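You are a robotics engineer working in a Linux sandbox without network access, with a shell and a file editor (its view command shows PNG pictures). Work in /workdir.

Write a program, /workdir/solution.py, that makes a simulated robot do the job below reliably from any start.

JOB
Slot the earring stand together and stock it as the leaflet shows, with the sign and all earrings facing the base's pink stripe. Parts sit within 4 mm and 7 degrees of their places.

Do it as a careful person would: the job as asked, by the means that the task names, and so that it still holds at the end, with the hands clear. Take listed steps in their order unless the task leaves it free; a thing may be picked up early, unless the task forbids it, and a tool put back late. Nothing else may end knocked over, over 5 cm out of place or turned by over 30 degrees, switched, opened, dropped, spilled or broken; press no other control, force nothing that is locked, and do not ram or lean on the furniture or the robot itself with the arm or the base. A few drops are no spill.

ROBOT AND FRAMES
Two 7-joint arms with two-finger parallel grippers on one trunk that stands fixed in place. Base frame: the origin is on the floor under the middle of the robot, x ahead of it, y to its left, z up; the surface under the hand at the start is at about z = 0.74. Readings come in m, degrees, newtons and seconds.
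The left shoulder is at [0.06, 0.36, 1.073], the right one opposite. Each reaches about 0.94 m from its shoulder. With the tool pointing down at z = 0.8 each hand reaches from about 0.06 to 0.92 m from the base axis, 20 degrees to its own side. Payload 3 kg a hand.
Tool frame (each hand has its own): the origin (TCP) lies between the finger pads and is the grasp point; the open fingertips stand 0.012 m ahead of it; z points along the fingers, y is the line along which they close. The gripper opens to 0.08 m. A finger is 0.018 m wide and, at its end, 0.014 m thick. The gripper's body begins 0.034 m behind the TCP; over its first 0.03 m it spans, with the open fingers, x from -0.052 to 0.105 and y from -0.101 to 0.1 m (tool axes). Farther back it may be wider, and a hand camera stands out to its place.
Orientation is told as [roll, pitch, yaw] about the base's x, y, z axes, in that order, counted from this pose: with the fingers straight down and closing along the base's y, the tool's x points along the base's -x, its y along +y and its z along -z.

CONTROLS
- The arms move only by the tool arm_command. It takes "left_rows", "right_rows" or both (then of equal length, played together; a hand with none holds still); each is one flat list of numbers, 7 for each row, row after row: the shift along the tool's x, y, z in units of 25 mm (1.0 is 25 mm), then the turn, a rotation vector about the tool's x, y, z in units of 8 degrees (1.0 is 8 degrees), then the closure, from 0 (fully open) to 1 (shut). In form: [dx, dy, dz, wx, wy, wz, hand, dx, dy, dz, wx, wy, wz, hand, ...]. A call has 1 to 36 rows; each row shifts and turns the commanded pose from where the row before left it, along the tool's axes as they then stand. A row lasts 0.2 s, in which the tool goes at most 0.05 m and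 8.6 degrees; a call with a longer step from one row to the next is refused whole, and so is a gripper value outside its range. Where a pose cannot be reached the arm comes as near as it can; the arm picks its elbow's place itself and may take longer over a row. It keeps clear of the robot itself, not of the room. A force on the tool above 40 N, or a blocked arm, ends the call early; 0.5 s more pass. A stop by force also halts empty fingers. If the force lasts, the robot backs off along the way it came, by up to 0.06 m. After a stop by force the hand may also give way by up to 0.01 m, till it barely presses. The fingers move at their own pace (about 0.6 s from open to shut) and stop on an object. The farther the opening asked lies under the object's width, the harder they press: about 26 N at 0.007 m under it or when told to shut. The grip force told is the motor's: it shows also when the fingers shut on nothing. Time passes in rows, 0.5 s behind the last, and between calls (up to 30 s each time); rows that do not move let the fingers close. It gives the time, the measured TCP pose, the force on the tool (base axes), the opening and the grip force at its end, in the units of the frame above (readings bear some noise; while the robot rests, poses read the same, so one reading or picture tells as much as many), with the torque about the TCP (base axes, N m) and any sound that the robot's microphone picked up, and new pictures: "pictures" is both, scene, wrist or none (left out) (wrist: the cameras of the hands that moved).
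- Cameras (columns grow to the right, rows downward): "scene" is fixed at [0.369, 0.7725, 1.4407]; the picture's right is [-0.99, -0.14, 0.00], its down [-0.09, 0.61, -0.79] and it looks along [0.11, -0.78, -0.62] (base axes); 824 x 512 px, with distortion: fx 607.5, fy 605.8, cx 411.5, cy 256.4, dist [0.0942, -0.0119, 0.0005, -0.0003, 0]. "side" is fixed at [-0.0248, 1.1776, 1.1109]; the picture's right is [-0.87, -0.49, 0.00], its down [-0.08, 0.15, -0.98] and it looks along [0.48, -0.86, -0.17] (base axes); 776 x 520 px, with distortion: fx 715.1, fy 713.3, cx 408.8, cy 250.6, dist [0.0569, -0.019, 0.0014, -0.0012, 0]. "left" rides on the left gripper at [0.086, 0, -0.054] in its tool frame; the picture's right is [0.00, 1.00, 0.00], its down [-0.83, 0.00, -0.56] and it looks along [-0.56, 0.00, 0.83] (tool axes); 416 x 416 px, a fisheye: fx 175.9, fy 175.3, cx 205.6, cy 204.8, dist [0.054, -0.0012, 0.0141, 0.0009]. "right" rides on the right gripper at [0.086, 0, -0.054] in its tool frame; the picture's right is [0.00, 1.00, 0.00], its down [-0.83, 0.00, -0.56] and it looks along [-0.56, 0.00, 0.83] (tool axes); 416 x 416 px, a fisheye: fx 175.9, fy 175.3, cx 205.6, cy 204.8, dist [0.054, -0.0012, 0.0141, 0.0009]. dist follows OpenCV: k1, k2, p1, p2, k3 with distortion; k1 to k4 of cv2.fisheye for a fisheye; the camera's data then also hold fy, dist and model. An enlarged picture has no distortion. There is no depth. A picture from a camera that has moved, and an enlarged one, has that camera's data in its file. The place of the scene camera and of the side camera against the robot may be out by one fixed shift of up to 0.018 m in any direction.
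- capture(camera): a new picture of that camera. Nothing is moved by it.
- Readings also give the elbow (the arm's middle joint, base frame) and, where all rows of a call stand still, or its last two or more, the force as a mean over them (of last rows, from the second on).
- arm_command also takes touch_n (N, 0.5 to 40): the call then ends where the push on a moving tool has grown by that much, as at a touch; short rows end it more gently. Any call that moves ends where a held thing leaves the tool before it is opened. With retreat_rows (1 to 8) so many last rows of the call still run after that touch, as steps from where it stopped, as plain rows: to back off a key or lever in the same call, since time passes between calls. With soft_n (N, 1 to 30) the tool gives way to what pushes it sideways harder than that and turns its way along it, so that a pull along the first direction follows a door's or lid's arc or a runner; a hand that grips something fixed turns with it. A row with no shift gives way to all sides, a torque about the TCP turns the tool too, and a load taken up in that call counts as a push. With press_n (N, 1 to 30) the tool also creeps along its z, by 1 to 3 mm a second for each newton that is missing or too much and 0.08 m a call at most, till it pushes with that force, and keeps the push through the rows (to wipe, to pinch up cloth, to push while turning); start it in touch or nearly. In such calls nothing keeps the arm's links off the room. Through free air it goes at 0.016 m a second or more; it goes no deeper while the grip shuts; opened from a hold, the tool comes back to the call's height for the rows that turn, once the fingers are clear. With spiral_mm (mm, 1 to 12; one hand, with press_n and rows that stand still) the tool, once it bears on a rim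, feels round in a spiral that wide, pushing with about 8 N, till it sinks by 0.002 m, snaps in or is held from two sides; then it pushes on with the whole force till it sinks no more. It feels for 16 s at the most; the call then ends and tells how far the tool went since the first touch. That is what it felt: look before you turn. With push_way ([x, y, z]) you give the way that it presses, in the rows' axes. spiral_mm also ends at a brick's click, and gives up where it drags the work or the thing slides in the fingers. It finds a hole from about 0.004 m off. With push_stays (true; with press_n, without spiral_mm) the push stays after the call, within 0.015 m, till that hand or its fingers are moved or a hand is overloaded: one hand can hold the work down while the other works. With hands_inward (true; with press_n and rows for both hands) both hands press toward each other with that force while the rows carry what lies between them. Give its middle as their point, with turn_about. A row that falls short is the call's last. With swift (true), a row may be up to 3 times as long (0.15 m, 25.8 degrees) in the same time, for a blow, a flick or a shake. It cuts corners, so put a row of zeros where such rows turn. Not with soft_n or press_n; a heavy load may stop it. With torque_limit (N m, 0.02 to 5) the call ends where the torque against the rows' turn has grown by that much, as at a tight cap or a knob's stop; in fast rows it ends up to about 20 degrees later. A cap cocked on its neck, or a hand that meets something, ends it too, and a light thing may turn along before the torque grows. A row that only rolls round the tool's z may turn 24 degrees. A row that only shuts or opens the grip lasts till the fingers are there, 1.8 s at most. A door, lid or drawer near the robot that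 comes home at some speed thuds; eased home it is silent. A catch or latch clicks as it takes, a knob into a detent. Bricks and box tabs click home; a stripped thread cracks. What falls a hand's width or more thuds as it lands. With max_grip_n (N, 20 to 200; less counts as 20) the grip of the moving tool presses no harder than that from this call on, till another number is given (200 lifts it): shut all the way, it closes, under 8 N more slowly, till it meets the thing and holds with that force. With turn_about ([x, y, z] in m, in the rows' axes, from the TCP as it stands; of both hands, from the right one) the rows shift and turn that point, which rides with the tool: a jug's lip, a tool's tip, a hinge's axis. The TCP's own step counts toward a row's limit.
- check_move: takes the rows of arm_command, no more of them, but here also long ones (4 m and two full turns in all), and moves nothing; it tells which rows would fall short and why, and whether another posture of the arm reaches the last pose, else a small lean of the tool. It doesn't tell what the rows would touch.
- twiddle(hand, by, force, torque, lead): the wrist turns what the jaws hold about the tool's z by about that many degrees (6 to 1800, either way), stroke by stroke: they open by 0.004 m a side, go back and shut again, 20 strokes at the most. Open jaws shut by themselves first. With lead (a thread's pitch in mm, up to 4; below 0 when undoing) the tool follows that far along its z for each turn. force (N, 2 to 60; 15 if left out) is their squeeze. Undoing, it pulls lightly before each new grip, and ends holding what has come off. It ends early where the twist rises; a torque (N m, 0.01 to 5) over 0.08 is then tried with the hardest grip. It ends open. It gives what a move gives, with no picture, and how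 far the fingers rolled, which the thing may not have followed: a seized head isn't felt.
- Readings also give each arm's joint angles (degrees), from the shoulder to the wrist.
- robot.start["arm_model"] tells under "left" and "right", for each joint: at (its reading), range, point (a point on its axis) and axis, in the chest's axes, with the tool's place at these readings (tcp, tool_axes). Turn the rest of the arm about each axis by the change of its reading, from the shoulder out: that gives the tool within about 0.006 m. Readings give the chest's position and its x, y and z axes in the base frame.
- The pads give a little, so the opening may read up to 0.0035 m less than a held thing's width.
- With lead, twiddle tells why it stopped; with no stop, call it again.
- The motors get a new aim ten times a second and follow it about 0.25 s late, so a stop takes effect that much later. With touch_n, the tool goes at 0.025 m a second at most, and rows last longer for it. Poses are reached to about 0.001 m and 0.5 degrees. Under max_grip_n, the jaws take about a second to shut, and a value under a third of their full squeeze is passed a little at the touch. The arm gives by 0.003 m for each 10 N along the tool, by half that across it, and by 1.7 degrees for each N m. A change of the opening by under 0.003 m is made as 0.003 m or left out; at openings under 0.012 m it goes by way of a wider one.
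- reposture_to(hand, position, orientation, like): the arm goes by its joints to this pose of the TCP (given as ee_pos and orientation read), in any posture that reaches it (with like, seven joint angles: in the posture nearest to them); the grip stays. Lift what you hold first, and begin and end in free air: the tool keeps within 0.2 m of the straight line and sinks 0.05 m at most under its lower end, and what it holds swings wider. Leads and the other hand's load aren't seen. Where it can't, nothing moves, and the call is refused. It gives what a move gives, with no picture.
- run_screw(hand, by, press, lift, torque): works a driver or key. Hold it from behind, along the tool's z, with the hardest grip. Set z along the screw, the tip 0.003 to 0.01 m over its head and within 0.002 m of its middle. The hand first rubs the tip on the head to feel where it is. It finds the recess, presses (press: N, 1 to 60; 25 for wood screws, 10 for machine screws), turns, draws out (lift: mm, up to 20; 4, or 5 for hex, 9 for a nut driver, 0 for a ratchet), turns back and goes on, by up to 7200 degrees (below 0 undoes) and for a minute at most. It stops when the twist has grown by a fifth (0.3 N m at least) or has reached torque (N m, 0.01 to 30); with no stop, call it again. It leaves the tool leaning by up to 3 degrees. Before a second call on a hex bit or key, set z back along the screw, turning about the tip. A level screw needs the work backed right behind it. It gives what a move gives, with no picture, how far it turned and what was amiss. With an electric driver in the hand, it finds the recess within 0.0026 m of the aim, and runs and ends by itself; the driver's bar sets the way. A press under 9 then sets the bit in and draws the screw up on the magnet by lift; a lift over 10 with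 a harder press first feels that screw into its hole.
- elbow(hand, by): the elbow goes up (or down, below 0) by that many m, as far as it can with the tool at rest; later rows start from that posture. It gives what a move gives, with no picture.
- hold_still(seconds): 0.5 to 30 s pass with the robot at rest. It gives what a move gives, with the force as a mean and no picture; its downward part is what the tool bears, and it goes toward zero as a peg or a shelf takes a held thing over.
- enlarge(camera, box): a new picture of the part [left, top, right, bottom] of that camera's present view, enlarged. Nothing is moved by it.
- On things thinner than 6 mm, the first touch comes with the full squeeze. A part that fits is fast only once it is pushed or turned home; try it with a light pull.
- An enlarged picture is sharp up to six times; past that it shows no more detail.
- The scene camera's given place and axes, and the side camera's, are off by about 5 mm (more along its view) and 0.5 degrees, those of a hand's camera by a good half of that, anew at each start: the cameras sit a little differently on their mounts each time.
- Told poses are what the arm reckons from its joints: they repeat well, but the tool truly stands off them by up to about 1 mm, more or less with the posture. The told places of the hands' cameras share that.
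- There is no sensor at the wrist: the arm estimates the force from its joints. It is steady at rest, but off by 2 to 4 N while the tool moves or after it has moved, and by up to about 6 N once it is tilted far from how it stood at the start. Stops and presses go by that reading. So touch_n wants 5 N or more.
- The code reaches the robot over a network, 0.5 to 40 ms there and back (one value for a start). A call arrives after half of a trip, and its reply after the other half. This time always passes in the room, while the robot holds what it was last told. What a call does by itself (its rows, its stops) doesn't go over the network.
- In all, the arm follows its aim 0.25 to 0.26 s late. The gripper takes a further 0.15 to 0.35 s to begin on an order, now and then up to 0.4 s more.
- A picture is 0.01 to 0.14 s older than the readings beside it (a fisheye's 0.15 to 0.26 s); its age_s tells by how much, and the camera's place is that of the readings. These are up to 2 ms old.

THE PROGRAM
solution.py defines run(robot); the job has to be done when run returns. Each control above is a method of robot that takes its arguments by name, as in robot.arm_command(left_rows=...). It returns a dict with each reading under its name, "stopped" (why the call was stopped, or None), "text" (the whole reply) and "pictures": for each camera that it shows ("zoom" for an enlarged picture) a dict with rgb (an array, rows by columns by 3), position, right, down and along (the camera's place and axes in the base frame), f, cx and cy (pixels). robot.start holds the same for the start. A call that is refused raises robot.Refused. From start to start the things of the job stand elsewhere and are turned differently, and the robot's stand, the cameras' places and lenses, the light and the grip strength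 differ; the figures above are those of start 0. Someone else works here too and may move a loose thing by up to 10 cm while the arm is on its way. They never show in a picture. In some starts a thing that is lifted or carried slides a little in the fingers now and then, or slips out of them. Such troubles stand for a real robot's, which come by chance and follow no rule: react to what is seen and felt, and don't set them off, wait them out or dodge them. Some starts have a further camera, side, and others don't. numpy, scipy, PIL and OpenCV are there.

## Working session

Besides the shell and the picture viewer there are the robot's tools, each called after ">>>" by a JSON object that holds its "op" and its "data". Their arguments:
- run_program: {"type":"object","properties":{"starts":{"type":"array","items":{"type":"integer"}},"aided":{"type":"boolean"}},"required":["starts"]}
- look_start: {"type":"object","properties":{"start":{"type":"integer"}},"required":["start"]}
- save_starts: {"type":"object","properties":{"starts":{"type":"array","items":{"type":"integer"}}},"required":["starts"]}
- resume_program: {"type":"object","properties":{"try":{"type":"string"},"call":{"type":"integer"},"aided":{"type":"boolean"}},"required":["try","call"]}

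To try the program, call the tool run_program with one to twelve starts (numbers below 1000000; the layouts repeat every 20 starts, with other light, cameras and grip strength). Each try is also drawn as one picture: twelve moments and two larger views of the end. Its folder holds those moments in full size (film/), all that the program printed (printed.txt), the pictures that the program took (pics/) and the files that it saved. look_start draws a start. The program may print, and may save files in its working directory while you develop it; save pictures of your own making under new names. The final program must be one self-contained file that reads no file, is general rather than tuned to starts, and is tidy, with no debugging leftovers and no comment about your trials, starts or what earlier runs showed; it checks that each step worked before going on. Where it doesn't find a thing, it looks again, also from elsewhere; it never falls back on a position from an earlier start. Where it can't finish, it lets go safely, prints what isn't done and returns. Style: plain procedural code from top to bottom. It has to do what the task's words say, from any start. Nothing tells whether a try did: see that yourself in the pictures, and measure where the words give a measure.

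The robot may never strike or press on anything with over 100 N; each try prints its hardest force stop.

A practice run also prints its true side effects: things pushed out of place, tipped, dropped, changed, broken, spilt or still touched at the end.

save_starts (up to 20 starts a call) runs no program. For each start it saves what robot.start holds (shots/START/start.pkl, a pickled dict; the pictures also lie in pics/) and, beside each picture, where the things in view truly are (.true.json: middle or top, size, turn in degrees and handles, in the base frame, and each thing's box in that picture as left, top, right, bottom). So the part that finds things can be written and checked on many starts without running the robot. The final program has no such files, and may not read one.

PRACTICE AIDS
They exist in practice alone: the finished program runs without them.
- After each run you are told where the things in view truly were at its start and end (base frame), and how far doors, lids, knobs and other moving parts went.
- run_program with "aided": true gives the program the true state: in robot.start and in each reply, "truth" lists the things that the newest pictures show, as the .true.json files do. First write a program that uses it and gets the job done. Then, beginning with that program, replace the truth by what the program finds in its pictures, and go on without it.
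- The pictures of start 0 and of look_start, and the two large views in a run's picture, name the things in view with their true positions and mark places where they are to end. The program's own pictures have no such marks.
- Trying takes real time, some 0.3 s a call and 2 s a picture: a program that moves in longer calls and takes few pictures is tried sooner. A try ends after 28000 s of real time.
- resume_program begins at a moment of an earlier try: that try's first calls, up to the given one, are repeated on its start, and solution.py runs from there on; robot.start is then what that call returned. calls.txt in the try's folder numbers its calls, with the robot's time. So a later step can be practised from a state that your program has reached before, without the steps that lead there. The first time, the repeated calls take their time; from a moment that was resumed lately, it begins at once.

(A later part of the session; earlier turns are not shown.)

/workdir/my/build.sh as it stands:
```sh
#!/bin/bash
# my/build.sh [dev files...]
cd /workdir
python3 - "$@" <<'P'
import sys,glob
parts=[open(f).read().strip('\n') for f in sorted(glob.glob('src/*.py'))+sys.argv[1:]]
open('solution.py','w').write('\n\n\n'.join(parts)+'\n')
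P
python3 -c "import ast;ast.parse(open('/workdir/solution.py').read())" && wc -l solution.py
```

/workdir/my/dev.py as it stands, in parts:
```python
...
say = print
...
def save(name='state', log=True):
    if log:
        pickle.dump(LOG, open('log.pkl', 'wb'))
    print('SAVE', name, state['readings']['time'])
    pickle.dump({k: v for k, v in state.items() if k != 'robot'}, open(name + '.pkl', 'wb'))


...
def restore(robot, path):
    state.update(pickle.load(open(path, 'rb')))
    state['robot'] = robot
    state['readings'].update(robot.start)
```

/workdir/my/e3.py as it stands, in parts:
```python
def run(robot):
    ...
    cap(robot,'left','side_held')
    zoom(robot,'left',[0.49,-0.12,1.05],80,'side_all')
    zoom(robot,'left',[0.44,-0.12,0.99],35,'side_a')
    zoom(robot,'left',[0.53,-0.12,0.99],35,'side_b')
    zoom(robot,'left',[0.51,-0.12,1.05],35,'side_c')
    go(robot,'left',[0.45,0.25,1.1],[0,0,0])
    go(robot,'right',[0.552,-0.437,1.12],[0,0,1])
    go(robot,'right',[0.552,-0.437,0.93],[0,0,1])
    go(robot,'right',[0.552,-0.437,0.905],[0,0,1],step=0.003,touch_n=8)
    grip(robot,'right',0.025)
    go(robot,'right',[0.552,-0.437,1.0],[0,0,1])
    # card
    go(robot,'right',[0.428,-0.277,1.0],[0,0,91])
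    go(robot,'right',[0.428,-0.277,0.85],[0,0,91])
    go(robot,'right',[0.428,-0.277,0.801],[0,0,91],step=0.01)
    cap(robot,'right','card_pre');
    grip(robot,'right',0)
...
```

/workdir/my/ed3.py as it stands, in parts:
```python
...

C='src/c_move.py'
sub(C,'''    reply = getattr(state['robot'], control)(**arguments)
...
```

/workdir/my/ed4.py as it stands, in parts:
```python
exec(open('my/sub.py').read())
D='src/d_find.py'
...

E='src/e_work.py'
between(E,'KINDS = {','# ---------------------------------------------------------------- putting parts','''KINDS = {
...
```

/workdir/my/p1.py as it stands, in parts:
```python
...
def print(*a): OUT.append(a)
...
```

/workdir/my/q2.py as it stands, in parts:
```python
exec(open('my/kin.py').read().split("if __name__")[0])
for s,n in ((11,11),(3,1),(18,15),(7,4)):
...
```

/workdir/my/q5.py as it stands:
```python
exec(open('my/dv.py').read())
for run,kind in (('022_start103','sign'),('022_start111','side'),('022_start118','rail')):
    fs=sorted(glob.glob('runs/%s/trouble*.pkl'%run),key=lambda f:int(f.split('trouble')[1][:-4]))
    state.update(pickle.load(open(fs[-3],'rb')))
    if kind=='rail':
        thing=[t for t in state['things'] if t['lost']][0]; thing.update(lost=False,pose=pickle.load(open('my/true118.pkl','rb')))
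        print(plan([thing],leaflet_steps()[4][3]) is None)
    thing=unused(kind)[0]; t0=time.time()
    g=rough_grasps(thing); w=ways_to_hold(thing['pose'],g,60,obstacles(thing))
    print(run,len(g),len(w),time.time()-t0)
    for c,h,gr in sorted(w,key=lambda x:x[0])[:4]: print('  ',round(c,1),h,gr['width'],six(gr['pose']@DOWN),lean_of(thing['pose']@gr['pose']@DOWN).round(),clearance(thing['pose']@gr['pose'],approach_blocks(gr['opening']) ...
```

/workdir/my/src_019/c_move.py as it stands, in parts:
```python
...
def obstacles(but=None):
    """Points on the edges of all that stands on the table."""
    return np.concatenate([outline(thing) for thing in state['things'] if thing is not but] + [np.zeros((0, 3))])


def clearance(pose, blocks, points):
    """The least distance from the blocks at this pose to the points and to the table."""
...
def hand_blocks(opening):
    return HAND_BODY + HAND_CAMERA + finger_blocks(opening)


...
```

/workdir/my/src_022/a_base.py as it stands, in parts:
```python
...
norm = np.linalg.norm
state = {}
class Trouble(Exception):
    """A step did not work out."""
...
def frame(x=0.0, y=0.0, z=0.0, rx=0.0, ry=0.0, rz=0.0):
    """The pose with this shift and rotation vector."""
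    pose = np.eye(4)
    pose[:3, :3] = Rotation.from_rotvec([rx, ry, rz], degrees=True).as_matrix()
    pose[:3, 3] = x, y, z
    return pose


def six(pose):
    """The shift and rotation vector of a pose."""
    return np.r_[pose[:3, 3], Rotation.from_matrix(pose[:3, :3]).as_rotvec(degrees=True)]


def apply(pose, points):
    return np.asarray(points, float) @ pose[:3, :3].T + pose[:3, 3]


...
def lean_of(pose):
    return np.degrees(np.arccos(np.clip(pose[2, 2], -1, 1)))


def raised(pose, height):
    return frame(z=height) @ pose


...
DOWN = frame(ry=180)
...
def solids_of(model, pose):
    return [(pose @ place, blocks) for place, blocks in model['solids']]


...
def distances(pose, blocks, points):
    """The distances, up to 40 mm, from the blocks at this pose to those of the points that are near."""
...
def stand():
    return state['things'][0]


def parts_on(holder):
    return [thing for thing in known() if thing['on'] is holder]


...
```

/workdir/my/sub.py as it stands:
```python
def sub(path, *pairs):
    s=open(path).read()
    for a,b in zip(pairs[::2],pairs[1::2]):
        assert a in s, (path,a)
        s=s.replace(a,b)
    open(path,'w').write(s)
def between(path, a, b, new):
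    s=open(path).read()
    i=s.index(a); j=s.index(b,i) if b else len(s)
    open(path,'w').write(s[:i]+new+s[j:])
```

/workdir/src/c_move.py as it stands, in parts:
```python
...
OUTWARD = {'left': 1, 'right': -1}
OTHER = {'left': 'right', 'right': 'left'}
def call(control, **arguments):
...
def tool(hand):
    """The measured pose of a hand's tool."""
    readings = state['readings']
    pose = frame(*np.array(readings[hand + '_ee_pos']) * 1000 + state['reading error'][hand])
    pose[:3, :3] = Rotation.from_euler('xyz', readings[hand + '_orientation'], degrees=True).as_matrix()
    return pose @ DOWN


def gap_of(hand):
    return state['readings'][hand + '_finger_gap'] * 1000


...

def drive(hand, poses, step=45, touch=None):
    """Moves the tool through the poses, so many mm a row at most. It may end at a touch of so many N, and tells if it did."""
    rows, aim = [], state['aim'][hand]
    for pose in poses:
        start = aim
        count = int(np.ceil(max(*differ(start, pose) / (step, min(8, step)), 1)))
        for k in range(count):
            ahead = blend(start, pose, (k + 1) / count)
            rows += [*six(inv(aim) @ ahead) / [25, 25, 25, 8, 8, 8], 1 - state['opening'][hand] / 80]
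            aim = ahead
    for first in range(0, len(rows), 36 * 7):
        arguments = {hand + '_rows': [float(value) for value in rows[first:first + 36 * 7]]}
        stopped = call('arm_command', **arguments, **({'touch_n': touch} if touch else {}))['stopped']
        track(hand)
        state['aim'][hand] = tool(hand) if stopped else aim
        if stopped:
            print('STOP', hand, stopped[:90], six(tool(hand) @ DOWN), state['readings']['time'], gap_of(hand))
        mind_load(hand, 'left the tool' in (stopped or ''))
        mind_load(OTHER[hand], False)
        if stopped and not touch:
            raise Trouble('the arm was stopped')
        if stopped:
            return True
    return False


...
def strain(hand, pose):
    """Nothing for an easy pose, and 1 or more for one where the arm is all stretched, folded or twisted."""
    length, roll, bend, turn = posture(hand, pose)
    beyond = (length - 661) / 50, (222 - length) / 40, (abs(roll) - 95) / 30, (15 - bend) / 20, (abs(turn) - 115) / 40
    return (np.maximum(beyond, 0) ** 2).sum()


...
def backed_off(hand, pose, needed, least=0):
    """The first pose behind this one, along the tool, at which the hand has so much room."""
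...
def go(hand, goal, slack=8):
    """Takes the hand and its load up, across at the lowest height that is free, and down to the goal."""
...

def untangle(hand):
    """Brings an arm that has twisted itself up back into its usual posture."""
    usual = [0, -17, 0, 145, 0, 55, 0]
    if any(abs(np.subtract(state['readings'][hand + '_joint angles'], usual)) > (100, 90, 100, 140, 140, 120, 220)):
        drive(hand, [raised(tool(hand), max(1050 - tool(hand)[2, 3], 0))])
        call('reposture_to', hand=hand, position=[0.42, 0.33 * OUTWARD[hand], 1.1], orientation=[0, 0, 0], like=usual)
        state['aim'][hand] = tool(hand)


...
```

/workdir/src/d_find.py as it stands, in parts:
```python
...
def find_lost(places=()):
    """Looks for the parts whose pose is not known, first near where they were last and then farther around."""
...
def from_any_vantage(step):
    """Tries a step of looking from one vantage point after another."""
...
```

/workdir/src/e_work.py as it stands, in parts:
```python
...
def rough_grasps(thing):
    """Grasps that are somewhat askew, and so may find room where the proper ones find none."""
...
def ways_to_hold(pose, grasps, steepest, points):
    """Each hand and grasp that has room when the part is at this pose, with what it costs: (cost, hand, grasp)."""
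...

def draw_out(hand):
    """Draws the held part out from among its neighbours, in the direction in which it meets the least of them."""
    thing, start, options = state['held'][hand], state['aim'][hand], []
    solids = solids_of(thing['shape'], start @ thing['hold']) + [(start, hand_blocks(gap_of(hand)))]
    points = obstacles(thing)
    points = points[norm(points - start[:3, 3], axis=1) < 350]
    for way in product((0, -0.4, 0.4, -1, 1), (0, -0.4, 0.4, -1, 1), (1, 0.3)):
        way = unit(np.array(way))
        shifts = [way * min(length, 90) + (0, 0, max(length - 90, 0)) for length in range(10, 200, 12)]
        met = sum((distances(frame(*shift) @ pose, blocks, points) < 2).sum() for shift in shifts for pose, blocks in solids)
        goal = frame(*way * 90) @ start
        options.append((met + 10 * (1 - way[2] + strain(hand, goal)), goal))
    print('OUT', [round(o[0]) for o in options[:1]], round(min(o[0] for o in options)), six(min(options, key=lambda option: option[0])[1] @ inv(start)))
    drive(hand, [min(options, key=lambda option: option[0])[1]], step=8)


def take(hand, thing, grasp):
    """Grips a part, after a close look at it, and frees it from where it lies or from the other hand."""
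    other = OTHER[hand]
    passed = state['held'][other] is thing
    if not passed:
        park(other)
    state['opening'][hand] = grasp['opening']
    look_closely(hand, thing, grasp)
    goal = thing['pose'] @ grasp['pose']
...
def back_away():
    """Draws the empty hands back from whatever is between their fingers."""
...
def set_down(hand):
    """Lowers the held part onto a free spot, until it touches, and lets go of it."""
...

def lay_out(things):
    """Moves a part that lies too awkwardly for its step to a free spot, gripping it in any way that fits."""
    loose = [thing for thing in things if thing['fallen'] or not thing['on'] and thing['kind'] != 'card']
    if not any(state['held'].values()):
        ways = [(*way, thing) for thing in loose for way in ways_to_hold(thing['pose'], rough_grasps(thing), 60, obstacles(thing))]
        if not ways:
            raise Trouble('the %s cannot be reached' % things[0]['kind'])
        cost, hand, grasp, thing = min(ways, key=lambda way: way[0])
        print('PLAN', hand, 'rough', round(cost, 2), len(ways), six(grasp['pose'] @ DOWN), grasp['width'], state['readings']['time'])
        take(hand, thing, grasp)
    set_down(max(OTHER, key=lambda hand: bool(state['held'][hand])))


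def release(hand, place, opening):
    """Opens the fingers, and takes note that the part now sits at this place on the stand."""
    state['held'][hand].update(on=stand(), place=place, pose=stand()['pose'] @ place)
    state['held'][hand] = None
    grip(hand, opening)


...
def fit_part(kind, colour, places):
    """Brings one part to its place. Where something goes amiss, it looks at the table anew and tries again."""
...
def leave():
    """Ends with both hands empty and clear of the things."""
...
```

```bash
cd /workdir; python3 - <<'E'
exec(open('my/sub.py').read())
sub('src/c_move.py','''def drive(hand, poses, step=45, touch=None):
    """Moves the tool through the poses, so many mm a row at most. It may end at a touch of so many N, and tells if it did."""
''','''def drive(hand, poses, step=45, **manner):
    """Moves the tool through the poses, so many mm a row at most. With touch_n it may end at a touch, and tells if it did."""
''',"**arguments, **({'touch_n': touch} if touch else {}))","**arguments, **manner)","if stopped and not touch:","if stopped and 'touch_n' not in manner:")
s=open('src/e_work.py').read().replace('touch=','touch_n='); open('src/e_work.py','w').write(s)
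sub('my/kin.py','touch=None','**k')
between('src/e_work.py','def draw_out(hand):','def take(','''def way_out(thing, solids, rises):
    """The direction, rising by one of these slopes, in which a part and these other solids meet the fewest neighbours."""
    points, options = obstacles(thing), []
    points = points[norm(points - thing['pose'][:3, 3], axis=1) < 400]
    for heading, rise in product(range(0, 360, 15), rises):
        way = frame(rz=heading)[:3, :3] @ frame(ry=-rise)[:3, 0]
        shifts = [way * min(length, 90) + (0, 0, max(length - 90, 3)) for length in range(10, 200, 12)]
        met = sum(np.exp(-distances(frame(*shift) @ pose, blocks, points) / 3).sum()
                  for shift in shifts for pose, blocks in solids + solids_of(thing['shape'], thing['pose']))
        options.append((met - 20 * way[2] - 10 * way[0], way))
    print('OUT', round(options[0][0]), min(options, key=lambda option: option[0]))
    return min(options, key=lambda option: option[0])[1]


''')
sub('src/e_work.py','''        draw_out(hand)
''','''        way = way_out(thing, [(tool(hand), hand_blocks(gap_of(hand)))], (90, 60, 25))
        drive(hand, [frame(*way * 90) @ state['aim'][hand]], step=8)
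''')
between('src/e_work.py','def lay_out(things):','def release(','''def drag(thing):
    """Slides a part into the open under the shut fingertips."""
    body, points, options = apply(thing['pose'], thing['shape']['body']), obstacles(thing), []
    shift, chance = way_out(thing, [], [0]) * 90, state['chance']
    for spot in chance.choice(body, 1500):
        pose = frame(*spot, *chance.uniform(-40, 40, 2)) @ frame(z=20, rz=chance.uniform(0, 360)) @ DOWN
        if distances(pose, hand_blocks(0), body).min() > 2 and distances(pose, [(-4, 4, -4, 4, 0, 22)], body).min() == 0:
            free = min(clearance(frame(*shift * share - (0, 0, 6)) @ pose, hand_blocks(0), points) for share in (0, 0.3, 0.6, 1))
            cost = 30 * max(1 - free / 6, 0) + (lean_of(pose @ DOWN) / 28) ** 2 + norm(spot - body.mean(0)) / 25
            options += [(cost + 8 * strain(hand, pose) + max(-spot[1] * OUTWARD[hand], 0) / 30, hand, pose) for hand in OTHER]
    cost, hand, pose = min(options, key=lambda option: option[0])
    print('PLAN', hand, 'drag', round(cost, 2), len(options), six(pose @ DOWN), shift)
    if cost > 30:
        raise Trouble('the %s cannot be reached' % thing['kind'])
    park(OTHER[hand])
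    state['opening'][hand] = 0
    go(hand, backed_off(hand, pose, 12, least=30))
    drive(hand, [pose, raised(pose, -12)], step=4, touch_n=6)
    drive(hand, [frame(*shift) @ state['aim'][hand]], step=5, press_n=6, push_way=(-pose[2, :3]).tolist())
    state['aim'][hand] = tool(hand)
    thing.update(lost=True, fallen=True, pose=frame(*shift) @ thing['pose'])
    back_away()


def lay_out(things):
    """Moves a part that lies too awkwardly for its step to a free spot, in whatever way the fingers can get at it."""
    thing = max(things, key=lambda thing: thing['fallen'])
    if not any(state['held'].values()):
        if thing['kind'] == 'card':
            raise Trouble('the card cannot be reached')
        ways = ways_to_hold(thing['pose'], rough_grasps(thing), 60, obstacles(thing))
        if not ways:
            return drag(thing)
        cost, hand, grasp = min(ways, key=lambda way: way[0])
        print('PLAN', hand, 'rough', round(cost, 2), len(ways), six(grasp['pose'] @ DOWN), grasp['width'], state['readings']['time'])
        take(hand, thing, grasp)
    set_down(max(OTHER, key=lambda hand: bool(state['held'][hand])))


''')
E
cat >> my/q5.py <<'E'
    def park(h): raise Trouble('x')
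    t0=time.time()
    try: drag(thing)
    except Trouble as e: print(e,time.time()-t0)
E
sed -i 's/g=rough_grasps(thing)/g=[]/' my/q5.py; python3 my/q5.py
for s in 103 111 118 107; do grep SAVE runs/022_start$s/debug.txt | grep trouble | tr '\n' ' '; echo; done; cat my/e6.py | head -20
```

```text
022_start103 0 0 0.0003306865692138672
OUT 229 (np.float64(228.9117719884908), array([1., 0., 0.]))
PLAN left drag 1.71 630 [399.73  89.8  785.19 -27.57   1.08  -3.99] [90.  0.  0.]
x 3.2314345836639404
022_start111 0 0 0.0003268718719482422
OUT 151 (np.float64(131.593634865212), array([ 0.87, -0.5 ,  0.  ]))
PLAN right drag 0.64 624 [ 595.28 -304.84  784.37    1.91   -8.01   86.03] [ 77.94 -45.     0.  ]
x 2.344212770462036
PLAN right rail -21.92 [ -99.7     0.    -13.97   -0.   -144.     -0.  ] 26 538.2 ('HANDOVER', array([ -1.66,   0.  ,   0.33, -18.82,  -0.  , 179.01]))
False
022_start118 0 0 0.00023937225341796875
OUT 273 (np.float64(273.4135950424335), array([1., 0., 0.]))
PLAN left drag 5.71 364 [389.49  24.53 892.4  -28.48  20.88  52.53] [90.  0.  0.]
x 1.6151952743530273
SAVE trouble19 132.9 SAVE trouble38 273.5 SAVE trouble46 342.7 SAVE trouble70 541.9 SAVE trouble75 574.7 SAVE trouble79 582.4 SAVE trouble83 589.5 SAVE trouble87 596.6 SAVE trouble91 604.2 
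SAVE trouble24 169.9 SAVE trouble32 215.4 SAVE trouble39 239.0 SAVE trouble45 248.2 SAVE trouble51 254.3 SAVE trouble57 260.5 
SAVE trouble24 168.7 SAVE trouble47 320.8 SAVE trouble56 392.6 SAVE trouble65 466.1 SAVE trouble74 538.2 SAVE trouble83 610.9 SAVE trouble92 682.7 
SAVE trouble19 132.0 SAVE trouble38 283.2 SAVE trouble56 418.1 SAVE trouble56 448.8 SAVE trouble56 462.8 SAVE trouble56 476.8 SAVE trouble56 487.8 SAVE trouble56 497.1 
def hunt_views(hand, point):
    views = []
    x, y, _ = point - shoulder(hand)
    heading = np.degrees(np.arctan2(y, x))
    for back, aside in ((-30, 0), (110, 100), (110, -100)):
        pose = watching((*point[:2], TABLE), heading, 340, back) @ frame(y=aside)
        while clearance(pose, hand_blocks(80), obstacles()) < 25 or posture(hand, pose)[0] < 260:
            pose = raised(pose, 15)
        go(hand, pose)
        views.append(look(hand, corners(np.add((-170, 170, -170, 170), np.repeat(point[:2], 2)), TABLE + 20), margin=0))
    return views


def run(robot):
    begin(robot)
    rng = np.random.default_rng(int(robot.start['right_ee_pos'][0] * 1e4) + int(robot.start['pictures']['scene']['rgb'].sum()))
    steps = leaflet_steps()[:6]
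    from_any_vantage(survey)
    mode = rng.integers(4)
    dropping = [{1, 2, 3, 6}, {2, 3, 4, 6}, {3, 4, 5, 6}, {5, 6}][mode]
```

```bash
cd /workdir; cat > my/e8.py <<'E'
import glob
plain_steps = leaflet_steps


def run(robot):
    for f in sorted(glob.glob('/workdir/runs/%s/*.pkl' % FROM)):
        if 'log' not in f:
            r = pickle.load(open(f, 'rb'))['readings']
            if abs(r['time'] - robot.start['time']) < 0.06 and norm(np.subtract(r['left_ee_pos'], robot.start['left_ee_pos'])) < 0.004:
                break
    else:
        raise RuntimeError('no state')
    say('from', f)
    restore(robot, f)
    steps = plain_steps()[len(parts_on(stand())):LAST]
    first = 'trouble' in f
    try:
        while steps:
            if first:
                first = False
                back_away()
                from_any_vantage(survey_again)
                find_lost(steps[0][3])
            fit_part(*steps[0][1:])
            steps.pop(0)
            save('state%d' % len(steps), False)
    except Trouble as trouble:
        print('Stopped, because %s. Not done: %s.' % (trouble, ', '.join(step[0] for step in steps)))
    finally:
        save()
    leave()
E
echo "FROM, LAST = '022_*', 6" > my/from.py; my/build.sh my/dev.py my/e8.py my/from.py
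grep -E " (574\.7) s" runs/022_start103/calls.txt; grep -E " (239\.0) s" runs/022_start111/calls.txt;  grep -E " (320\.8) s" runs/022_start118/calls.txt; grep -E " (497\.1) s" runs/022_start107/calls.txt
```

```text
1674 solution.py
478 574.7 s hold_still
479 574.7 s enlarge
207 239.0 s hold_still
208 239.0 s enlarge
260 320.8 s arm_command
446 497.1 s elbow
```

>>> {"op": "resume_program", "data": {"try": "022_start103", "call": 479, "aided": true}}

```text
start 103: the program ran to its end; ended at 727 s after 108 calls; force stops 0; side effects: none; picture: runs/023_start103/film.png
truly, at the start (base frame, m): stand base middle [0.391, -0.006, 0.75], turned 178.0 degrees; stepped side middle [0.441, -0.393, 0.839], turned -82.0 degrees; stepped side middle [0.447, -0.443, 0.839], turned -82.0 degrees; teal display card middle [0.361, -0.241, 0.777], turned -82.0 degrees; purple display card middle [0.369, -0.295, 0.777], turned -82.0 degrees; yellow display card middle [0.376, -0.35, 0.777], turned -82.0 degrees; yellow display card middle [0.411, -0.234, 0.777], turned -82.0 degrees; teal display card middle [0.418, -0.288, 0.777], turned -82.0 degrees; purple display card middle [0.426, -0.343, 0.777], turned -82.0 degrees; purple display card middle [0.46, -0.227, 0.777], turned -82.0 degrees; yellow display card middle [0.468, -0.282, 0.777], turned -82.0 degrees; teal display card middle [0.475, -0.336, 0.777], turned -82.0 degrees; card rail middle [0.318, 0.225, 0.761], turned -85.0 degrees; card rail middle [0.373, 0.23, 0.761], turned -85.0 degrees; card rail middle [0.428, 0.235, 0.761], turned -85.0 degrees; header sign middle [0.482, 0.241, 0.77], turned -85.0 degrees
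truly, at the end (base frame, m): stand base middle [0.391, -0.006, 0.75], turned 178.0 degrees; stepped side middle [0.475, -0.018, 0.841], turned 178.0 degrees; stepped side middle [0.305, -0.012, 0.841], turned 178.0 degrees; teal display card middle [0.361, -0.241, 0.777], turned -82.0 degrees; purple display card middle [0.369, -0.295, 0.777], turned -82.0 degrees; yellow display card middle [0.376, -0.35, 0.777], turned -82.0 degrees; yellow display card middle [0.411, -0.234, 0.777], turned -82.0 degrees; teal display card middle [0.418, -0.288, 0.777], turned -82.0 degrees; purple display card middle [0.426, -0.343, 0.777], turned -82.0 degrees; purple display card middle [0.46, -0.227, 0.777], turned -82.0 degrees; yellow display card middle [0.468, -0.282, 0.777], turned -82.0 degrees; teal display card middle [0.475, -0.336, 0.777], turned -82.0 degrees; card rail middle [0.39, -0.046, 0.857], turned 178.0 degrees; card rail middle [0.39, -0.004, 0.822], turned -2.0 degrees; card rail middle [0.393, 0.04, 0.787], turned 178.0 degrees; header sign middle [0.389, -0.078, 0.931], turned 178.0 degrees
from /workdir/runs/022_start103/trouble75.pkl
TROUBLE the sign lay too awkwardly
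```

>>> {"op": "resume_program", "data": {"try": "022_start111", "call": 208, "aided": true}}

```text
start 111: the program ran to its end; ended at 594 s after 289 calls; force stops 0; side effects: none; picture: runs/024_start111/film.png
truly, at the start (base frame, m): stand base middle [0.486, 0.058, 0.75], turned 96.0 degrees; stepped side middle [0.521, -0.286, 0.839], turned -94.0 degrees; stepped side middle [0.517, -0.336, 0.839], turned -94.0 degrees; teal display card middle [0.474, -0.12, 0.777], turned -94.0 degrees; purple display card middle [0.47, -0.175, 0.777], turned -94.0 degrees; yellow display card middle [0.467, -0.23, 0.777], turned -94.0 degrees; yellow display card middle [0.524, -0.124, 0.777], turned -94.0 degrees; teal display card middle [0.52, -0.179, 0.777], turned -94.0 degrees; purple display card middle [0.516, -0.234, 0.777], turned -94.0 degrees; purple display card middle [0.574, -0.127, 0.777], turned -94.0 degrees; yellow display card middle [0.57, -0.182, 0.777], turned -94.0 degrees; teal display card middle [0.566, -0.237, 0.777], turned -94.0 degrees; card rail middle [0.36, 0.376, 0.759], turned 68.0 degrees; card rail middle [0.458, 0.331, 0.761], turned -87.0 degrees; card rail middle [0.501, 0.369, 0.761], turned 89.0 degrees; header sign middle [0.568, 0.336, 0.77], turned -87.0 degrees
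truly, at the end (base frame, m): stand base middle [0.486, 0.058, 0.75], turned 96.0 degrees; stepped side middle [0.468, 0.142, 0.841], turned 96.0 degrees; stepped side middle [0.486, -0.028, 0.841], turned 96.0 degrees; teal display card middle [0.47, -0.121, 0.777], turned -94.0 degrees; purple display card middle [0.467, -0.176, 0.777], turned -94.0 degrees; yellow display card middle [0.463, -0.231, 0.777], turned -94.0 degrees; yellow display card middle [0.52, -0.125, 0.777], turned -94.0 degrees; teal display card middle [0.517, -0.179, 0.777], turned -94.0 degrees; purple display card middle [0.513, -0.234, 0.777], turned -94.0 degrees; purple display card middle [0.57, -0.128, 0.777], turned -94.0 degrees; yellow display card middle [0.567, -0.183, 0.777], turned -94.0 degrees; teal display card middle [0.561, -0.237, 0.777], turned -94.0 degrees; card rail middle [0.532, 0.063, 0.787], turned -84.0 degrees; card rail middle [0.446, 0.054, 0.857], turned -84.0 degrees; card rail middle [0.488, 0.058, 0.822], turned 96.0 degrees; header sign middle [0.414, 0.05, 0.931], turned 96.0 degrees
from /workdir/runs/022_start111/trouble39.pkl
TROUBLE the side lay too awkwardly
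TROUBLE the fingers did not get round the rail
```

>>> {"op": "resume_program", "data": {"try": "022_start118", "call": 260, "aided": true}}

```text
start 118: the program ran to its end; ended at 498 s after 133 calls; force stops 0; side effects: none; picture: runs/025_start118/film.png
truly, at the start (base frame, m): stand base middle [0.367, -0.098, 0.75], turned -88.0 degrees; stepped side middle [0.45, -0.438, 0.839], turned -78.0 degrees; stepped side middle [0.46, -0.487, 0.839], turned -78.0 degrees; teal display card middle [0.361, -0.291, 0.777], turned -78.0 degrees; purple display card middle [0.372, -0.345, 0.777], turned -78.0 degrees; yellow display card middle [0.383, -0.398, 0.777], turned -78.0 degrees; yellow display card middle [0.41, -0.281, 0.777], turned -78.0 degrees; teal display card middle [0.421, -0.335, 0.777], turned -78.0 degrees; purple display card middle [0.432, -0.388, 0.777], turned -78.0 degrees; purple display card middle [0.459, -0.271, 0.777], turned -78.0 degrees; yellow display card middle [0.47, -0.325, 0.777], turned -78.0 degrees; teal display card middle [0.48, -0.378, 0.777], turned -78.0 degrees; card rail middle [0.354, 0.202, 0.761], turned -97.0 degrees; card rail middle [0.408, 0.196, 0.761], turned -97.0 degrees; card rail middle [0.463, 0.19, 0.761], turned -97.0 degrees; header sign middle [0.517, 0.184, 0.77], turned -97.0 degrees
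truly, at the end (base frame, m): stand base middle [0.367, -0.098, 0.75], turned -88.0 degrees; stepped side middle [0.373, -0.013, 0.841], turned -88.0 degrees; stepped side middle [0.379, -0.183, 0.841], turned -88.0 degrees; teal display card middle [0.361, -0.291, 0.777], turned -78.0 degrees; purple display card middle [0.372, -0.345, 0.777], turned -78.0 degrees; yellow display card middle [0.383, -0.398, 0.777], turned -79.0 degrees; yellow display card middle [0.41, -0.281, 0.777], turned -78.0 degrees; teal display card middle [0.421, -0.335, 0.777], turned -78.0 degrees; purple display card middle [0.43, -0.389, 0.777], turned -78.0 degrees; purple display card middle [0.459, -0.271, 0.777], turned -78.0 degrees; yellow display card middle [0.469, -0.325, 0.777], turned -78.0 degrees; teal display card middle [0.477, -0.375, 0.781], turned -79.0 degrees; card rail middle [0.321, -0.1, 0.787], turned -88.0 degrees; card rail middle [0.365, -0.098, 0.822], turned -88.0 degrees; card rail middle [0.407, -0.096, 0.857], turned -88.0 degrees; header sign middle [0.439, -0.096, 0.931], turned -88.0 degrees
from /workdir/runs/022_start118/trouble47.pkl
```

>>> {"op": "resume_program", "data": {"try": "022_start107", "call": 446, "aided": true}}

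```text
start 107: the program crashed; ended at 514 s after 25 calls; force stops 0; side effects: stand rail0 is still touched; picture: runs/026_start107/film.png
truly, at the start (base frame, m): stand base middle [0.415, 0.006, 0.75], turned -92.0 degrees; stepped side middle [0.439, -0.337, 0.839], turned -90.0 degrees; stepped side middle [0.439, -0.387, 0.839], turned -90.0 degrees; teal display card middle [0.381, -0.175, 0.777], turned -90.0 degrees; purple display card middle [0.381, -0.23, 0.777], turned -90.0 degrees; yellow display card middle [0.381, -0.285, 0.777], turned -90.0 degrees; yellow display card middle [0.431, -0.175, 0.777], turned -90.0 degrees; teal display card middle [0.431, -0.23, 0.777], turned -90.0 degrees; purple display card middle [0.431, -0.285, 0.777], turned -90.0 degrees; purple display card middle [0.481, -0.175, 0.777], turned -90.0 degrees; yellow display card middle [0.481, -0.23, 0.777], turned -90.0 degrees; teal display card middle [0.481, -0.285, 0.777], turned -90.0 degrees; card rail middle [0.313, 0.245, 0.757], turned 88.0 degrees; card rail middle [0.406, 0.291, 0.761], turned -85.0 degrees; card rail middle [0.461, 0.296, 0.761], turned -85.0 degrees; header sign middle [0.515, 0.301, 0.77], turned -85.0 degrees
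truly, at the end (base frame, m): stand base middle [0.414, 0.006, 0.75], turned -92.0 degrees; stepped side middle [0.427, 0.091, 0.841], turned -92.0 degrees; stepped side middle [0.42, -0.079, 0.841], turned -92.0 degrees; teal display card middle [0.381, -0.175, 0.777], turned -90.0 degrees; purple display card middle [0.381, -0.23, 0.777], turned -90.0 degrees; yellow display card middle [0.381, -0.285, 0.777], turned -90.0 degrees; yellow display card middle [0.431, -0.175, 0.777], turned -90.0 degrees; teal display card middle [0.431, -0.23, 0.777], turned -90.0 degrees; purple display card middle [0.431, -0.285, 0.777], turned -90.0 degrees; purple display card middle [0.481, -0.175, 0.777], turned -90.0 degrees; yellow display card middle [0.481, -0.23, 0.777], turned -90.0 degrees; teal display card middle [0.481, -0.285, 0.777], turned -90.0 degrees; card rail middle [0.397, 0.159, 0.986], turned 3.0 degrees; card rail middle [0.369, 0.008, 0.787], turned -92.0 degrees; card rail middle [0.413, 0.006, 0.822], turned -93.0 degrees; header sign middle [0.515, 0.301, 0.77], turned -85.0 degrees
from /workdir/runs/022_start107/state.pkl
TROUBLE the hand fell short of its goal
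TROUBLE the robot refused a call (it found no way there; nothing moved)
TROUBLE the robot refused a call (it found no way there; nothing moved)
TROUBLE the robot refused a call (it found no way there; nothing moved)
TROUBLE the robot refused a call (it found no way there; nothing moved)
TROUBLE the robot refused a call (it found no way there; nothing moved)
TROUBLE the robot refused a call (it found no way there; nothing moved)
TROUBLE the robot refused a call (it found no way there; nothing moved)
Stopped, because the robot refused a call (it found no way there; nothing moved). Not done: a rail, the sign.
Traceback (most recent call last):
  File "solution.py", line 559, in call
    reply = getattr(state['robot'], control)(**arguments)
Refused: it found no way there; nothing moved

During handling of the above exception, another exception occurred:

Traceback (most recent call last):
  File "solution.py", line 1671, in run
    leave()
    ~~~~~^^
  File "solution.py", line 1547, in leave
    back_away()
    ~~~~~~~~~^^
  File "solution.py", line 1280, in back_away
    untangle(hand)
    ~~~~~~~~^^^^^^
  File "solution.py", line 762, in untangle
    call('reposture_to', hand=hand, position=[0.42, 0.33 * OUTWARD[hand], 1.1], orientation=[0, 0, 0], like=usual)
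    ~~~~^^^^^^^^^^^^^^^^^^^^^^^^^^^^^^^^^^^^^^^^^^^^^^^^^^^^^^^^^^^^^^^^^^^^^^^^^^^^^^^^^^^^^^^^^^^^^^^^^^^^^^^^^^
  File "solution.py", line 561, in call
    raise Trouble('the robot refused a call (%s)' % refusal)
<run_path>.Trouble: the robot refused a call (it found no way there; nothing moved)
```

```bash
cd /workdir; grep -vE "^SAVE|merits" runs/024_start111/debug.txt | sed -n 8,75p | cut -c1-230; echo; cut -c1-230 runs/026_start107/debug.txt | head; tail -n 14 runs/026_start107/track.txt | cut -c1-200
```

```text
  6 take 0.71 [-1.1  -0.16 -0.4  -0.13 -0.13 -0.21]
gap 23.2 [ 0.41  0.84 -1.09  0.02  0.36  0.14] [1.8, 0.0, -0.7]
OUT 46 (np.float64(-11.226673226820589), array([0.5 , 0.  , 0.87]))
STOP right stopped in row 15 (right hand): the force on the tool changed by as much as was asked; the [ 719.74 -307.35  763.32    0.7    39.4   -69.72] 274.3 23.2
TROUBLE the side lay too awkwardly
  7 recognise 0.75 [486.92  57.5  760.7   95.85]
  8 refine 0.7 [-0.01  0.22  0.94  0.08  0.17  0.04]
  9 recognise 0.57 [ 518.3  -179.38  759.25  -94.01]
  10 refine 0.58 [ 0.13 -0.67  0.72 -0.01 -0.58  0.02]
  11 recognise 0.81 [568.54 334.83 744.42 -87.62]
  12 refine 0.82 [-0.14 -0.08  0.54  0.14 -0.11  0.06]
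  13 hunt side lean 90 0.84 [ 697.42 -442.85  743.55  -64.82]
PLAN right side -15.83 [  9.51  72.   126.91 145.62   0.   105.8 ] 24 305.6 ('HANDOVER', array([  0.,  72., 152.,   0.,  -0.,  90.]))
  14 take 0.78 [-0.77 -0.26 -0.    0.14 -0.21 -0.44]
STOP right stopped in row 6 (right hand): the force on the tool changed by as much as was asked; the  [ 707.96 -297.63  754.1    18.02  -11.13  114.26] 320.3 36.0
gap 22.8 [ 0.54 -0.08 -2.4  -0.34 -0.02  0.06] [-0.6, -0.3, -0.7]
OUT -20 (np.float64(-22.320456151255584), array([0.5 , 0.  , 0.87]))
  15 take 0.78 [-0.34  1.   -0.32 -0.15  0.21 -0.26]
gap 6.0 [-0.26 -0.16 -0.01 -0.02 -0.26 -0.14] [-0.9, 1.5, 0.9]
  16 own 0.86 0.79 [-0.11  0.42 -0.11  0.21 -0.23 -0.07]
  17 stand 0.84 [ 0.52 -1.19  0.08 -0.04  0.01 -0.04]
   settle 4 [ 0.07  0.1  -0.4  -0.19 -0.3  -0.22] [-0.69 -0.4   0.02] [39.4, -8.8, -6.7, 153.1, -0.9, 35.6, -140.5] [-0.6, 0.6, -0.4]
   settle 5 [ 0.07  0.1  -0.    0.01  0.1   0.29] [ 0.37 -0.39  0.12] [39.3, -8.8, -6.6, 153.3, -1.6, 35.3, -140.4] [0.7, 0.2, -1.1]
   settle 6 [-0.36 -0.55  0.7   0.01  0.1  -0.31] [-0.2   0.96 -0.58] [39.2, -8.8, -6.5, 153.3, -1.5, 35.3, -139.9] [0.6, 0.0, 0.6]
   settle 7 [ 0.05  0.3   0.1   0.01 -0.    0.29] [ 0.11 -0.62 -0.1 ] [39.3, -8.8, -6.5, 153.1, -1.5, 35.4, -140.4] [0.7, 0.3, -0.1]
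settled [-0.02 -0.26 16.3   0.   -0.01  0.21]
STOP left stopped in row 5 (left hand): the force on the tool changed by as much as was asked; the c [ 407.03  135.32  922.3    -0.14   -0.31 -174.  ] 376.6 6.0
down True [-0.08  0.42 10.57  0.1  -0.01  0.21] [0.3, 0.8, -1.6] 376.6
MISS
  18 own 0.89 0.76 [-0.    0.01 -0.1  -0.01 -0.05  0.03]
  19 stand 0.85 [ 0.15  0.03 -0.35 -0.02 -0.   -0.  ]
   settle 4 [ 0.04  0.46 -0.31 -0.   -0.07 -0.18] [-0.13 -0.25  0.22] [39.0, -8.8, -6.3, 153.1, -1.3, 35.5, -140.0] [0.2, 0.1, -0.9]
settled [-0.24  0.13 16.22  0.07  0.    0.18]
down False [ 0.09 -0.05  0.7  -0.23 -0.1   0.18] [-1.9, -0.2, 2.7] 385.6
  20 stand 0.89 [-0.11 -0.39  0.2  -0.   -0.01  0.02]
  21 after 0.81 [ 0.21 -0.07  0.28 -0.24 -0.26 -0.16]
PLAN left rail 2.66 [ 20.73   0.     2.09 -37.42  -0.   176.07] 26 389.7 
  22 take 0.95 [-0.04 -0.47  1.04 -0.14  0.03 -0.04]
gap 25.6 [ 0.11  0.09 -0.   -0.13 -0.15 -0.05] [0.5, -0.5, 0.6]
  23 own 1.00 0.91 [-0.    0.45  0.36 -0.01 -0.1  -0.13]
  24 stand 0.64 [-0.01  0.1   0.13  0.03 -0.04  0.04]
settled [ 0.06 -0.16 16.39  0.21 -0.    0.1 ]
down False [ 0.03 -0.34 -0.21  0.11 -0.    0.06] [0.9, 0.1, 0.5] 436.1
  25 stand 0.68 [-0.12  0.18  0.08  0.    0.01  0.09]
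  26 after 0.93 [ 0.23 -0.69  0.65 -0.04 -0.12  0.  ]
PLAN left rail 4.71 [-48.    0.    0.5   0.   -0.    0. ] 26 440.2 
  27 take 0.91 [-0.41  0.64 -0.49 -1.08  0.06 -0.24]
STOP left stopped in row 6 (left hand): the force on the tool changed by as much as was asked; the c [504.59 417.59 782.52   0.32  -0.   -91.4 ] 451.7 35.6
TROUBLE the fingers did not get round the rail
  28 recognise 0.73 [487.54  57.52 760.89  95.85]
  29 refine 0.76 [ 0.09  0.18  0.81 -0.02  0.25  0.03]
  30 recognise 0.53 [ 517.97 -179.22  756.06  -94.01]
  31 refine 0.59 [ 0.03 -0.14  0.88  0.01 -0.6   0.05]
  32 recognise 0.74 [568.74 334.72 744.67 -87.6 ]
  33 refine 0.81 [-0.17 -0.11  0.7   0.15 -0.13  0.08]
  34 hunt rail lean 0 0.83 [511.2  315.82 769.32 -90.11]
PLAN left rail 0.58 [ 0.   0.   0.5  0.  -0.   0. ] 26 480.6 
  35 take 0.9 [-0.14  0.4  -0.41 -0.46  0.46 -0.03]
gap 25.2 [-0.1   0.35  0.56  0.02  0.06 -0.14] [0.2, -0.3, -0.9]
  36 own 1.00 0.82 [-0.16  0.32  0.11  0.   -0.11  0.19]
  37 stand 0.75 [ 0.26 -0.57 -0.11  0.08 -0.01 -0.01]
settled [-0.24  0.19 16.13 -0.02  0.13  0.14]
down False [0.16 0.17 0.04 0.08 0.03 0.14] [0.0, 0.5, 2.1] 512.1
  38 stand 0.85 [ 0.17 -0.17  0.09  0.04 -0.01 -0.  ]
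  39 after 0.92 [ 0.21  0.13  0.32 -0.02  0.14  0.08]
PLAN left rail 0.8 [ 1.66  0.    0.33  0.   12.    0.  ] 26 515.9 
  40 take 0.83 [-0.03  0.72 -1.34  0.45  0.5   0.1 ]
gap 25.2 [ 0.4  -0.07  0.29 -0.01  0.12 -0.36] [0.1, 1.2, 0.3]

PLAN left rail 0.44 [  1.66   0.     0.33  18.82   0.   179.01] 26 497.1 
SHORT left [396.47 159.3  992.63 -10.4  -15.69   3.18] [455.75   4.38 897.83  -9.7   -9.15 -91.99] [153.2, 8.1, -128.2, 134.2, -164.5, -32.8, -162.7]
TROUBLE the hand fell short of its goal
SAVE trouble0 507.5
TROUBLE the robot refused a call (it found no way there; nothing moved)
SAVE trouble0 508.2
TROUBLE the robot refused a call (it found no way there; nothing moved)
SAVE trouble0 509.0
TROUBLE the robot refused a call (it found no way there; nothing moved)
SAVE trouble0 509.7
499.9 left [ 367.8  239.  1003.9  -12.2  -18.1   52.8] [0.0229, 0.3012, 1.3921] [163.4, 21.5, -146.3, 145.5, -164.9, -32.6, -120.4] [202.  14.  30. 132.]
501.7 left [ 371.9  226.1 1001.5  -11.5  -17.3   45.4] [0.035, 0.302, 1.393] [163.0, 19.3, -144.4, 143.8, -164.7, -32.7, -126.7] [210.  12.  29. 124.]
503.4 left [378.6 209.7 998.4 -11.  -16.7  34.6] [0.051, 0.3049, 1.395] [163.0, 16.1, -142.6, 141.5, -164.9, -32.5, -135.6] [221.   9.  27. 113.]
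505.3 left [387.6 183.9 995.6 -10.6 -16.2  18.8] [0.073, 0.3049, 1.3949] [160.5, 12.0, -137.6, 137.9, -164.9, -32.5, -148.8] [239.   4.  25.  96.]
507.5 left [396.5 159.3 992.6 -10.4 -15.7   3.2] [0.095, 0.3051, 1.3929] [153.2, 8.1, -128.2, 134.2, -164.5, -32.8, -162.7] [257.  -1.  23.  78.]
508.2 left [396.3 159.2 994.5 -10.7 -16.1   3.3] [0.0909, 0.3039, 1.3931] [153.8, 8.8, -129.3, 134.6, -163.1, -32.7, -164.3] [256.  -1.  23.  78.]
509.0 left [396.6 159.4 994.4 -11.1 -16.4   3.3] [0.089, 0.3042, 1.3929] [154.3, 9.2, -130.3, 135.1, -161.9, -32.3, -165.6] [254.  -2.  22.  78.]
509.7 left [396.3 159.  994.2 -11.5 -16.9   3.3] [0.0869, 0.304, 1.394] [154.9, 9.6, -131.2, 135.6, -160.8, -31.8, -166.8] [252.  -2.  21.  77.]
510.5 left [396.1 159.2 994.5 -11.8 -17.2   3.3] [0.0831, 0.3, 1.393] [152.0, 10.9, -129.5, 136.3, -157.4, -31.7, -170.5] [250.  -3.  21.  77.]
511.2 left [396.2 159.6 994.3 -12.1 -17.6   3.3] [0.0812, 0.3001, 1.393] [152.7, 11.2, -130.6, 136.8, -156.4, -31.3, -171.7] [248.  -3.  20.  77.]
512.0 left [395.9 159.4 994.1 -12.5 -17.9   3.3] [0.077, 0.2962, 1.3932] [150.3, 12.4, -129.3, 137.6, -153.0, -31.2, -175.4] [246.  -3.  19.  76.]
512.7 left [395.9 159.3 995.  -12.7 -18.3   3.3] [0.0729, 0.2931, 1.3921] [148.8, 13.5, -128.7, 138.3, -150.2, -31.3, -178.5] [245.  -4.  19.  76.]
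513.5 left [395.8 159.3 994.8 -13.2 -18.7   3.3] [0.0721, 0.2939, 1.3931] [149.8, 13.7, -130.0, 138.8, -149.3, -30.9, -179.5] [243.  -5.  18.  75.]
```

```bash
cd /workdir; cat > my/e9.py <<'E'
def run(robot):
    restore(robot, '/workdir/runs/022_start107/trouble56.pkl')
    hand = 'left'
    usual = [0, -17, 0, 145, 0, 55, 0]
    now = state['readings']['left_joint angles']
    say(now, state['readings']['left_ee_pos'])
    for name, like in (('usual', usual), ('none', None), ('wrist', now[:4] + [0, 40, 0])):
        for pos in ([0.42, 0.33, 1.1], [0.55, 0.3, 1.1], [0.45, 0.25, 1.0], [0.6, 0.2, 1.25], [0.4, 0.3, 1.3], [0.4, 0.45, 1.0]):
            for yaw in (0, 90, -90):
                try:
                    r = call('reposture_to', hand=hand, position=pos, orientation=[0, 0, yaw], **({'like': like} if like else {}))
                    say(name, pos, yaw, 'OK', r['left_joint angles'], r['left_ee_pos'], r['stopped'])
                    try:
                        r = call('reposture_to', hand=hand, position=[0.42, 0.33, 1.1], orientation=[0, 0, 0], like=usual)
                        say('second OK', r['left_joint angles'], r['left_ee_pos'], r['stopped'])
                        return
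                    except Trouble as t:
                        say('second', t)
                except Trouble as t:
                    print(name, pos, yaw, t)
E
my/build.sh my/dev.py my/e9.py
```

```text
1660 solution.py
```

>>> {"op": "resume_program", "data": {"try": "022_start107", "call": 446, "aided": true}}

```text
start 107: the program ran to its end; ended at 498 s after 54 calls; force stops 0; side effects: stand rail0 is still touched; picture: runs/027_start107/film.png
truly, at the start (base frame, m): stand base middle [0.415, 0.006, 0.75], turned -92.0 degrees; stepped side middle [0.439, -0.337, 0.839], turned -90.0 degrees; stepped side middle [0.439, -0.387, 0.839], turned -90.0 degrees; teal display card middle [0.381, -0.175, 0.777], turned -90.0 degrees; purple display card middle [0.381, -0.23, 0.777], turned -90.0 degrees; yellow display card middle [0.381, -0.285, 0.777], turned -90.0 degrees; yellow display card middle [0.431, -0.175, 0.777], turned -90.0 degrees; teal display card middle [0.431, -0.23, 0.777], turned -90.0 degrees; purple display card middle [0.431, -0.285, 0.777], turned -90.0 degrees; purple display card middle [0.481, -0.175, 0.777], turned -90.0 degrees; yellow display card middle [0.481, -0.23, 0.777], turned -90.0 degrees; teal display card middle [0.481, -0.285, 0.777], turned -90.0 degrees; card rail middle [0.313, 0.245, 0.757], turned 88.0 degrees; card rail middle [0.406, 0.291, 0.761], turned -85.0 degrees; card rail middle [0.461, 0.296, 0.761], turned -85.0 degrees; header sign middle [0.515, 0.301, 0.77], turned -85.0 degrees
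truly, at the end (base frame, m): stand base middle [0.414, 0.006, 0.75], turned -92.0 degrees; stepped side middle [0.427, 0.091, 0.841], turned -92.0 degrees; stepped side middle [0.42, -0.079, 0.841], turned -92.0 degrees; teal display card middle [0.381, -0.175, 0.777], turned -90.0 degrees; purple display card middle [0.381, -0.23, 0.777], turned -90.0 degrees; yellow display card middle [0.381, -0.285, 0.777], turned -90.0 degrees; yellow display card middle [0.431, -0.175, 0.777], turned -90.0 degrees; teal display card middle [0.431, -0.23, 0.777], turned -90.0 degrees; purple display card middle [0.431, -0.285, 0.777], turned -90.0 degrees; purple display card middle [0.481, -0.175, 0.777], turned -90.0 degrees; yellow display card middle [0.481, -0.23, 0.777], turned -90.0 degrees; teal display card middle [0.481, -0.285, 0.777], turned -90.0 degrees; card rail middle [0.363, 0.255, 0.999], turned 61.0 degrees; card rail middle [0.369, 0.008, 0.787], turned -92.0 degrees; card rail middle [0.413, 0.006, 0.822], turned -93.0 degrees; header sign middle [0.515, 0.301, 0.77], turned -85.0 degrees
[164.8, 24.2, -150.4, 147.8, -164.2, -32.6, -113.8] [0.3603, 0.2558, 1.0074]
```

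```bash
cd /workdir; python3 - <<'E'
exec(open('my/sub.py').read())
between('src/c_move.py','def untangle(hand):','def park(','')
sub('src/e_work.py','        untangle(hand)\n','')
E
my/build.sh my/dev.py my/e8.py my/from.py; grep "SAVE state" runs/022_start107/debug.txt;  grep -E " (387\.7) s" runs/022_start107/calls.txt
```

```text
1664 solution.py
SAVE state5 226.3
SAVE state4 255.9
SAVE state3 357.1
SAVE state2 387.7
SAVE state 497.1
319 387.7 s hold_still
```

>>> {"op": "resume_program", "data": {"try": "022_start107", "call": 319, "aided": true}}

```text
start 107: the program ran to its end; ended at 465 s after 55 calls; force stops 0; side effects: none; picture: runs/028_start107/film.png
truly, at the start (base frame, m): stand base middle [0.415, 0.006, 0.75], turned -92.0 degrees; stepped side middle [0.439, -0.337, 0.839], turned -90.0 degrees; stepped side middle [0.439, -0.387, 0.839], turned -90.0 degrees; teal display card middle [0.381, -0.175, 0.777], turned -90.0 degrees; purple display card middle [0.381, -0.23, 0.777], turned -90.0 degrees; yellow display card middle [0.381, -0.285, 0.777], turned -90.0 degrees; yellow display card middle [0.431, -0.175, 0.777], turned -90.0 degrees; teal display card middle [0.431, -0.23, 0.777], turned -90.0 degrees; purple display card middle [0.431, -0.285, 0.777], turned -90.0 degrees; purple display card middle [0.481, -0.175, 0.777], turned -90.0 degrees; yellow display card middle [0.481, -0.23, 0.777], turned -90.0 degrees; teal display card middle [0.481, -0.285, 0.777], turned -90.0 degrees; card rail middle [0.313, 0.245, 0.757], turned 88.0 degrees; card rail middle [0.406, 0.291, 0.761], turned -85.0 degrees; card rail middle [0.461, 0.296, 0.761], turned -85.0 degrees; header sign middle [0.515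, 0.301, 0.77], turned -85.0 degrees
truly, at the end (base frame, m): stand base middle [0.414, 0.006, 0.75], turned -92.0 degrees; stepped side middle [0.427, 0.091, 0.841], turned -92.0 degrees; stepped side middle [0.42, -0.079, 0.841], turned -92.0 degrees; teal display card middle [0.381, -0.175, 0.777], turned -90.0 degrees; purple display card middle [0.381, -0.23, 0.777], turned -90.0 degrees; yellow display card middle [0.381, -0.285, 0.777], turned -90.0 degrees; yellow display card middle [0.431, -0.175, 0.777], turned -90.0 degrees; teal display card middle [0.431, -0.23, 0.777], turned -90.0 degrees; purple display card middle [0.431, -0.285, 0.777], turned -90.0 degrees; purple display card middle [0.481, -0.175, 0.777], turned -90.0 degrees; yellow display card middle [0.481, -0.23, 0.777], turned -90.0 degrees; teal display card middle [0.481, -0.285, 0.777], turned -90.0 degrees; card rail middle [0.455, 0.005, 0.857], turned -92.0 degrees; card rail middle [0.369, 0.008, 0.787], turned -92.0 degrees; card rail middle [0.413, 0.006, 0.822], turned -93.0 degrees; header sign middle [0.487, 0.003, 0.931], turned -92.0 degrees
from /workdir/runs/022_start107/state2.pkl
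```

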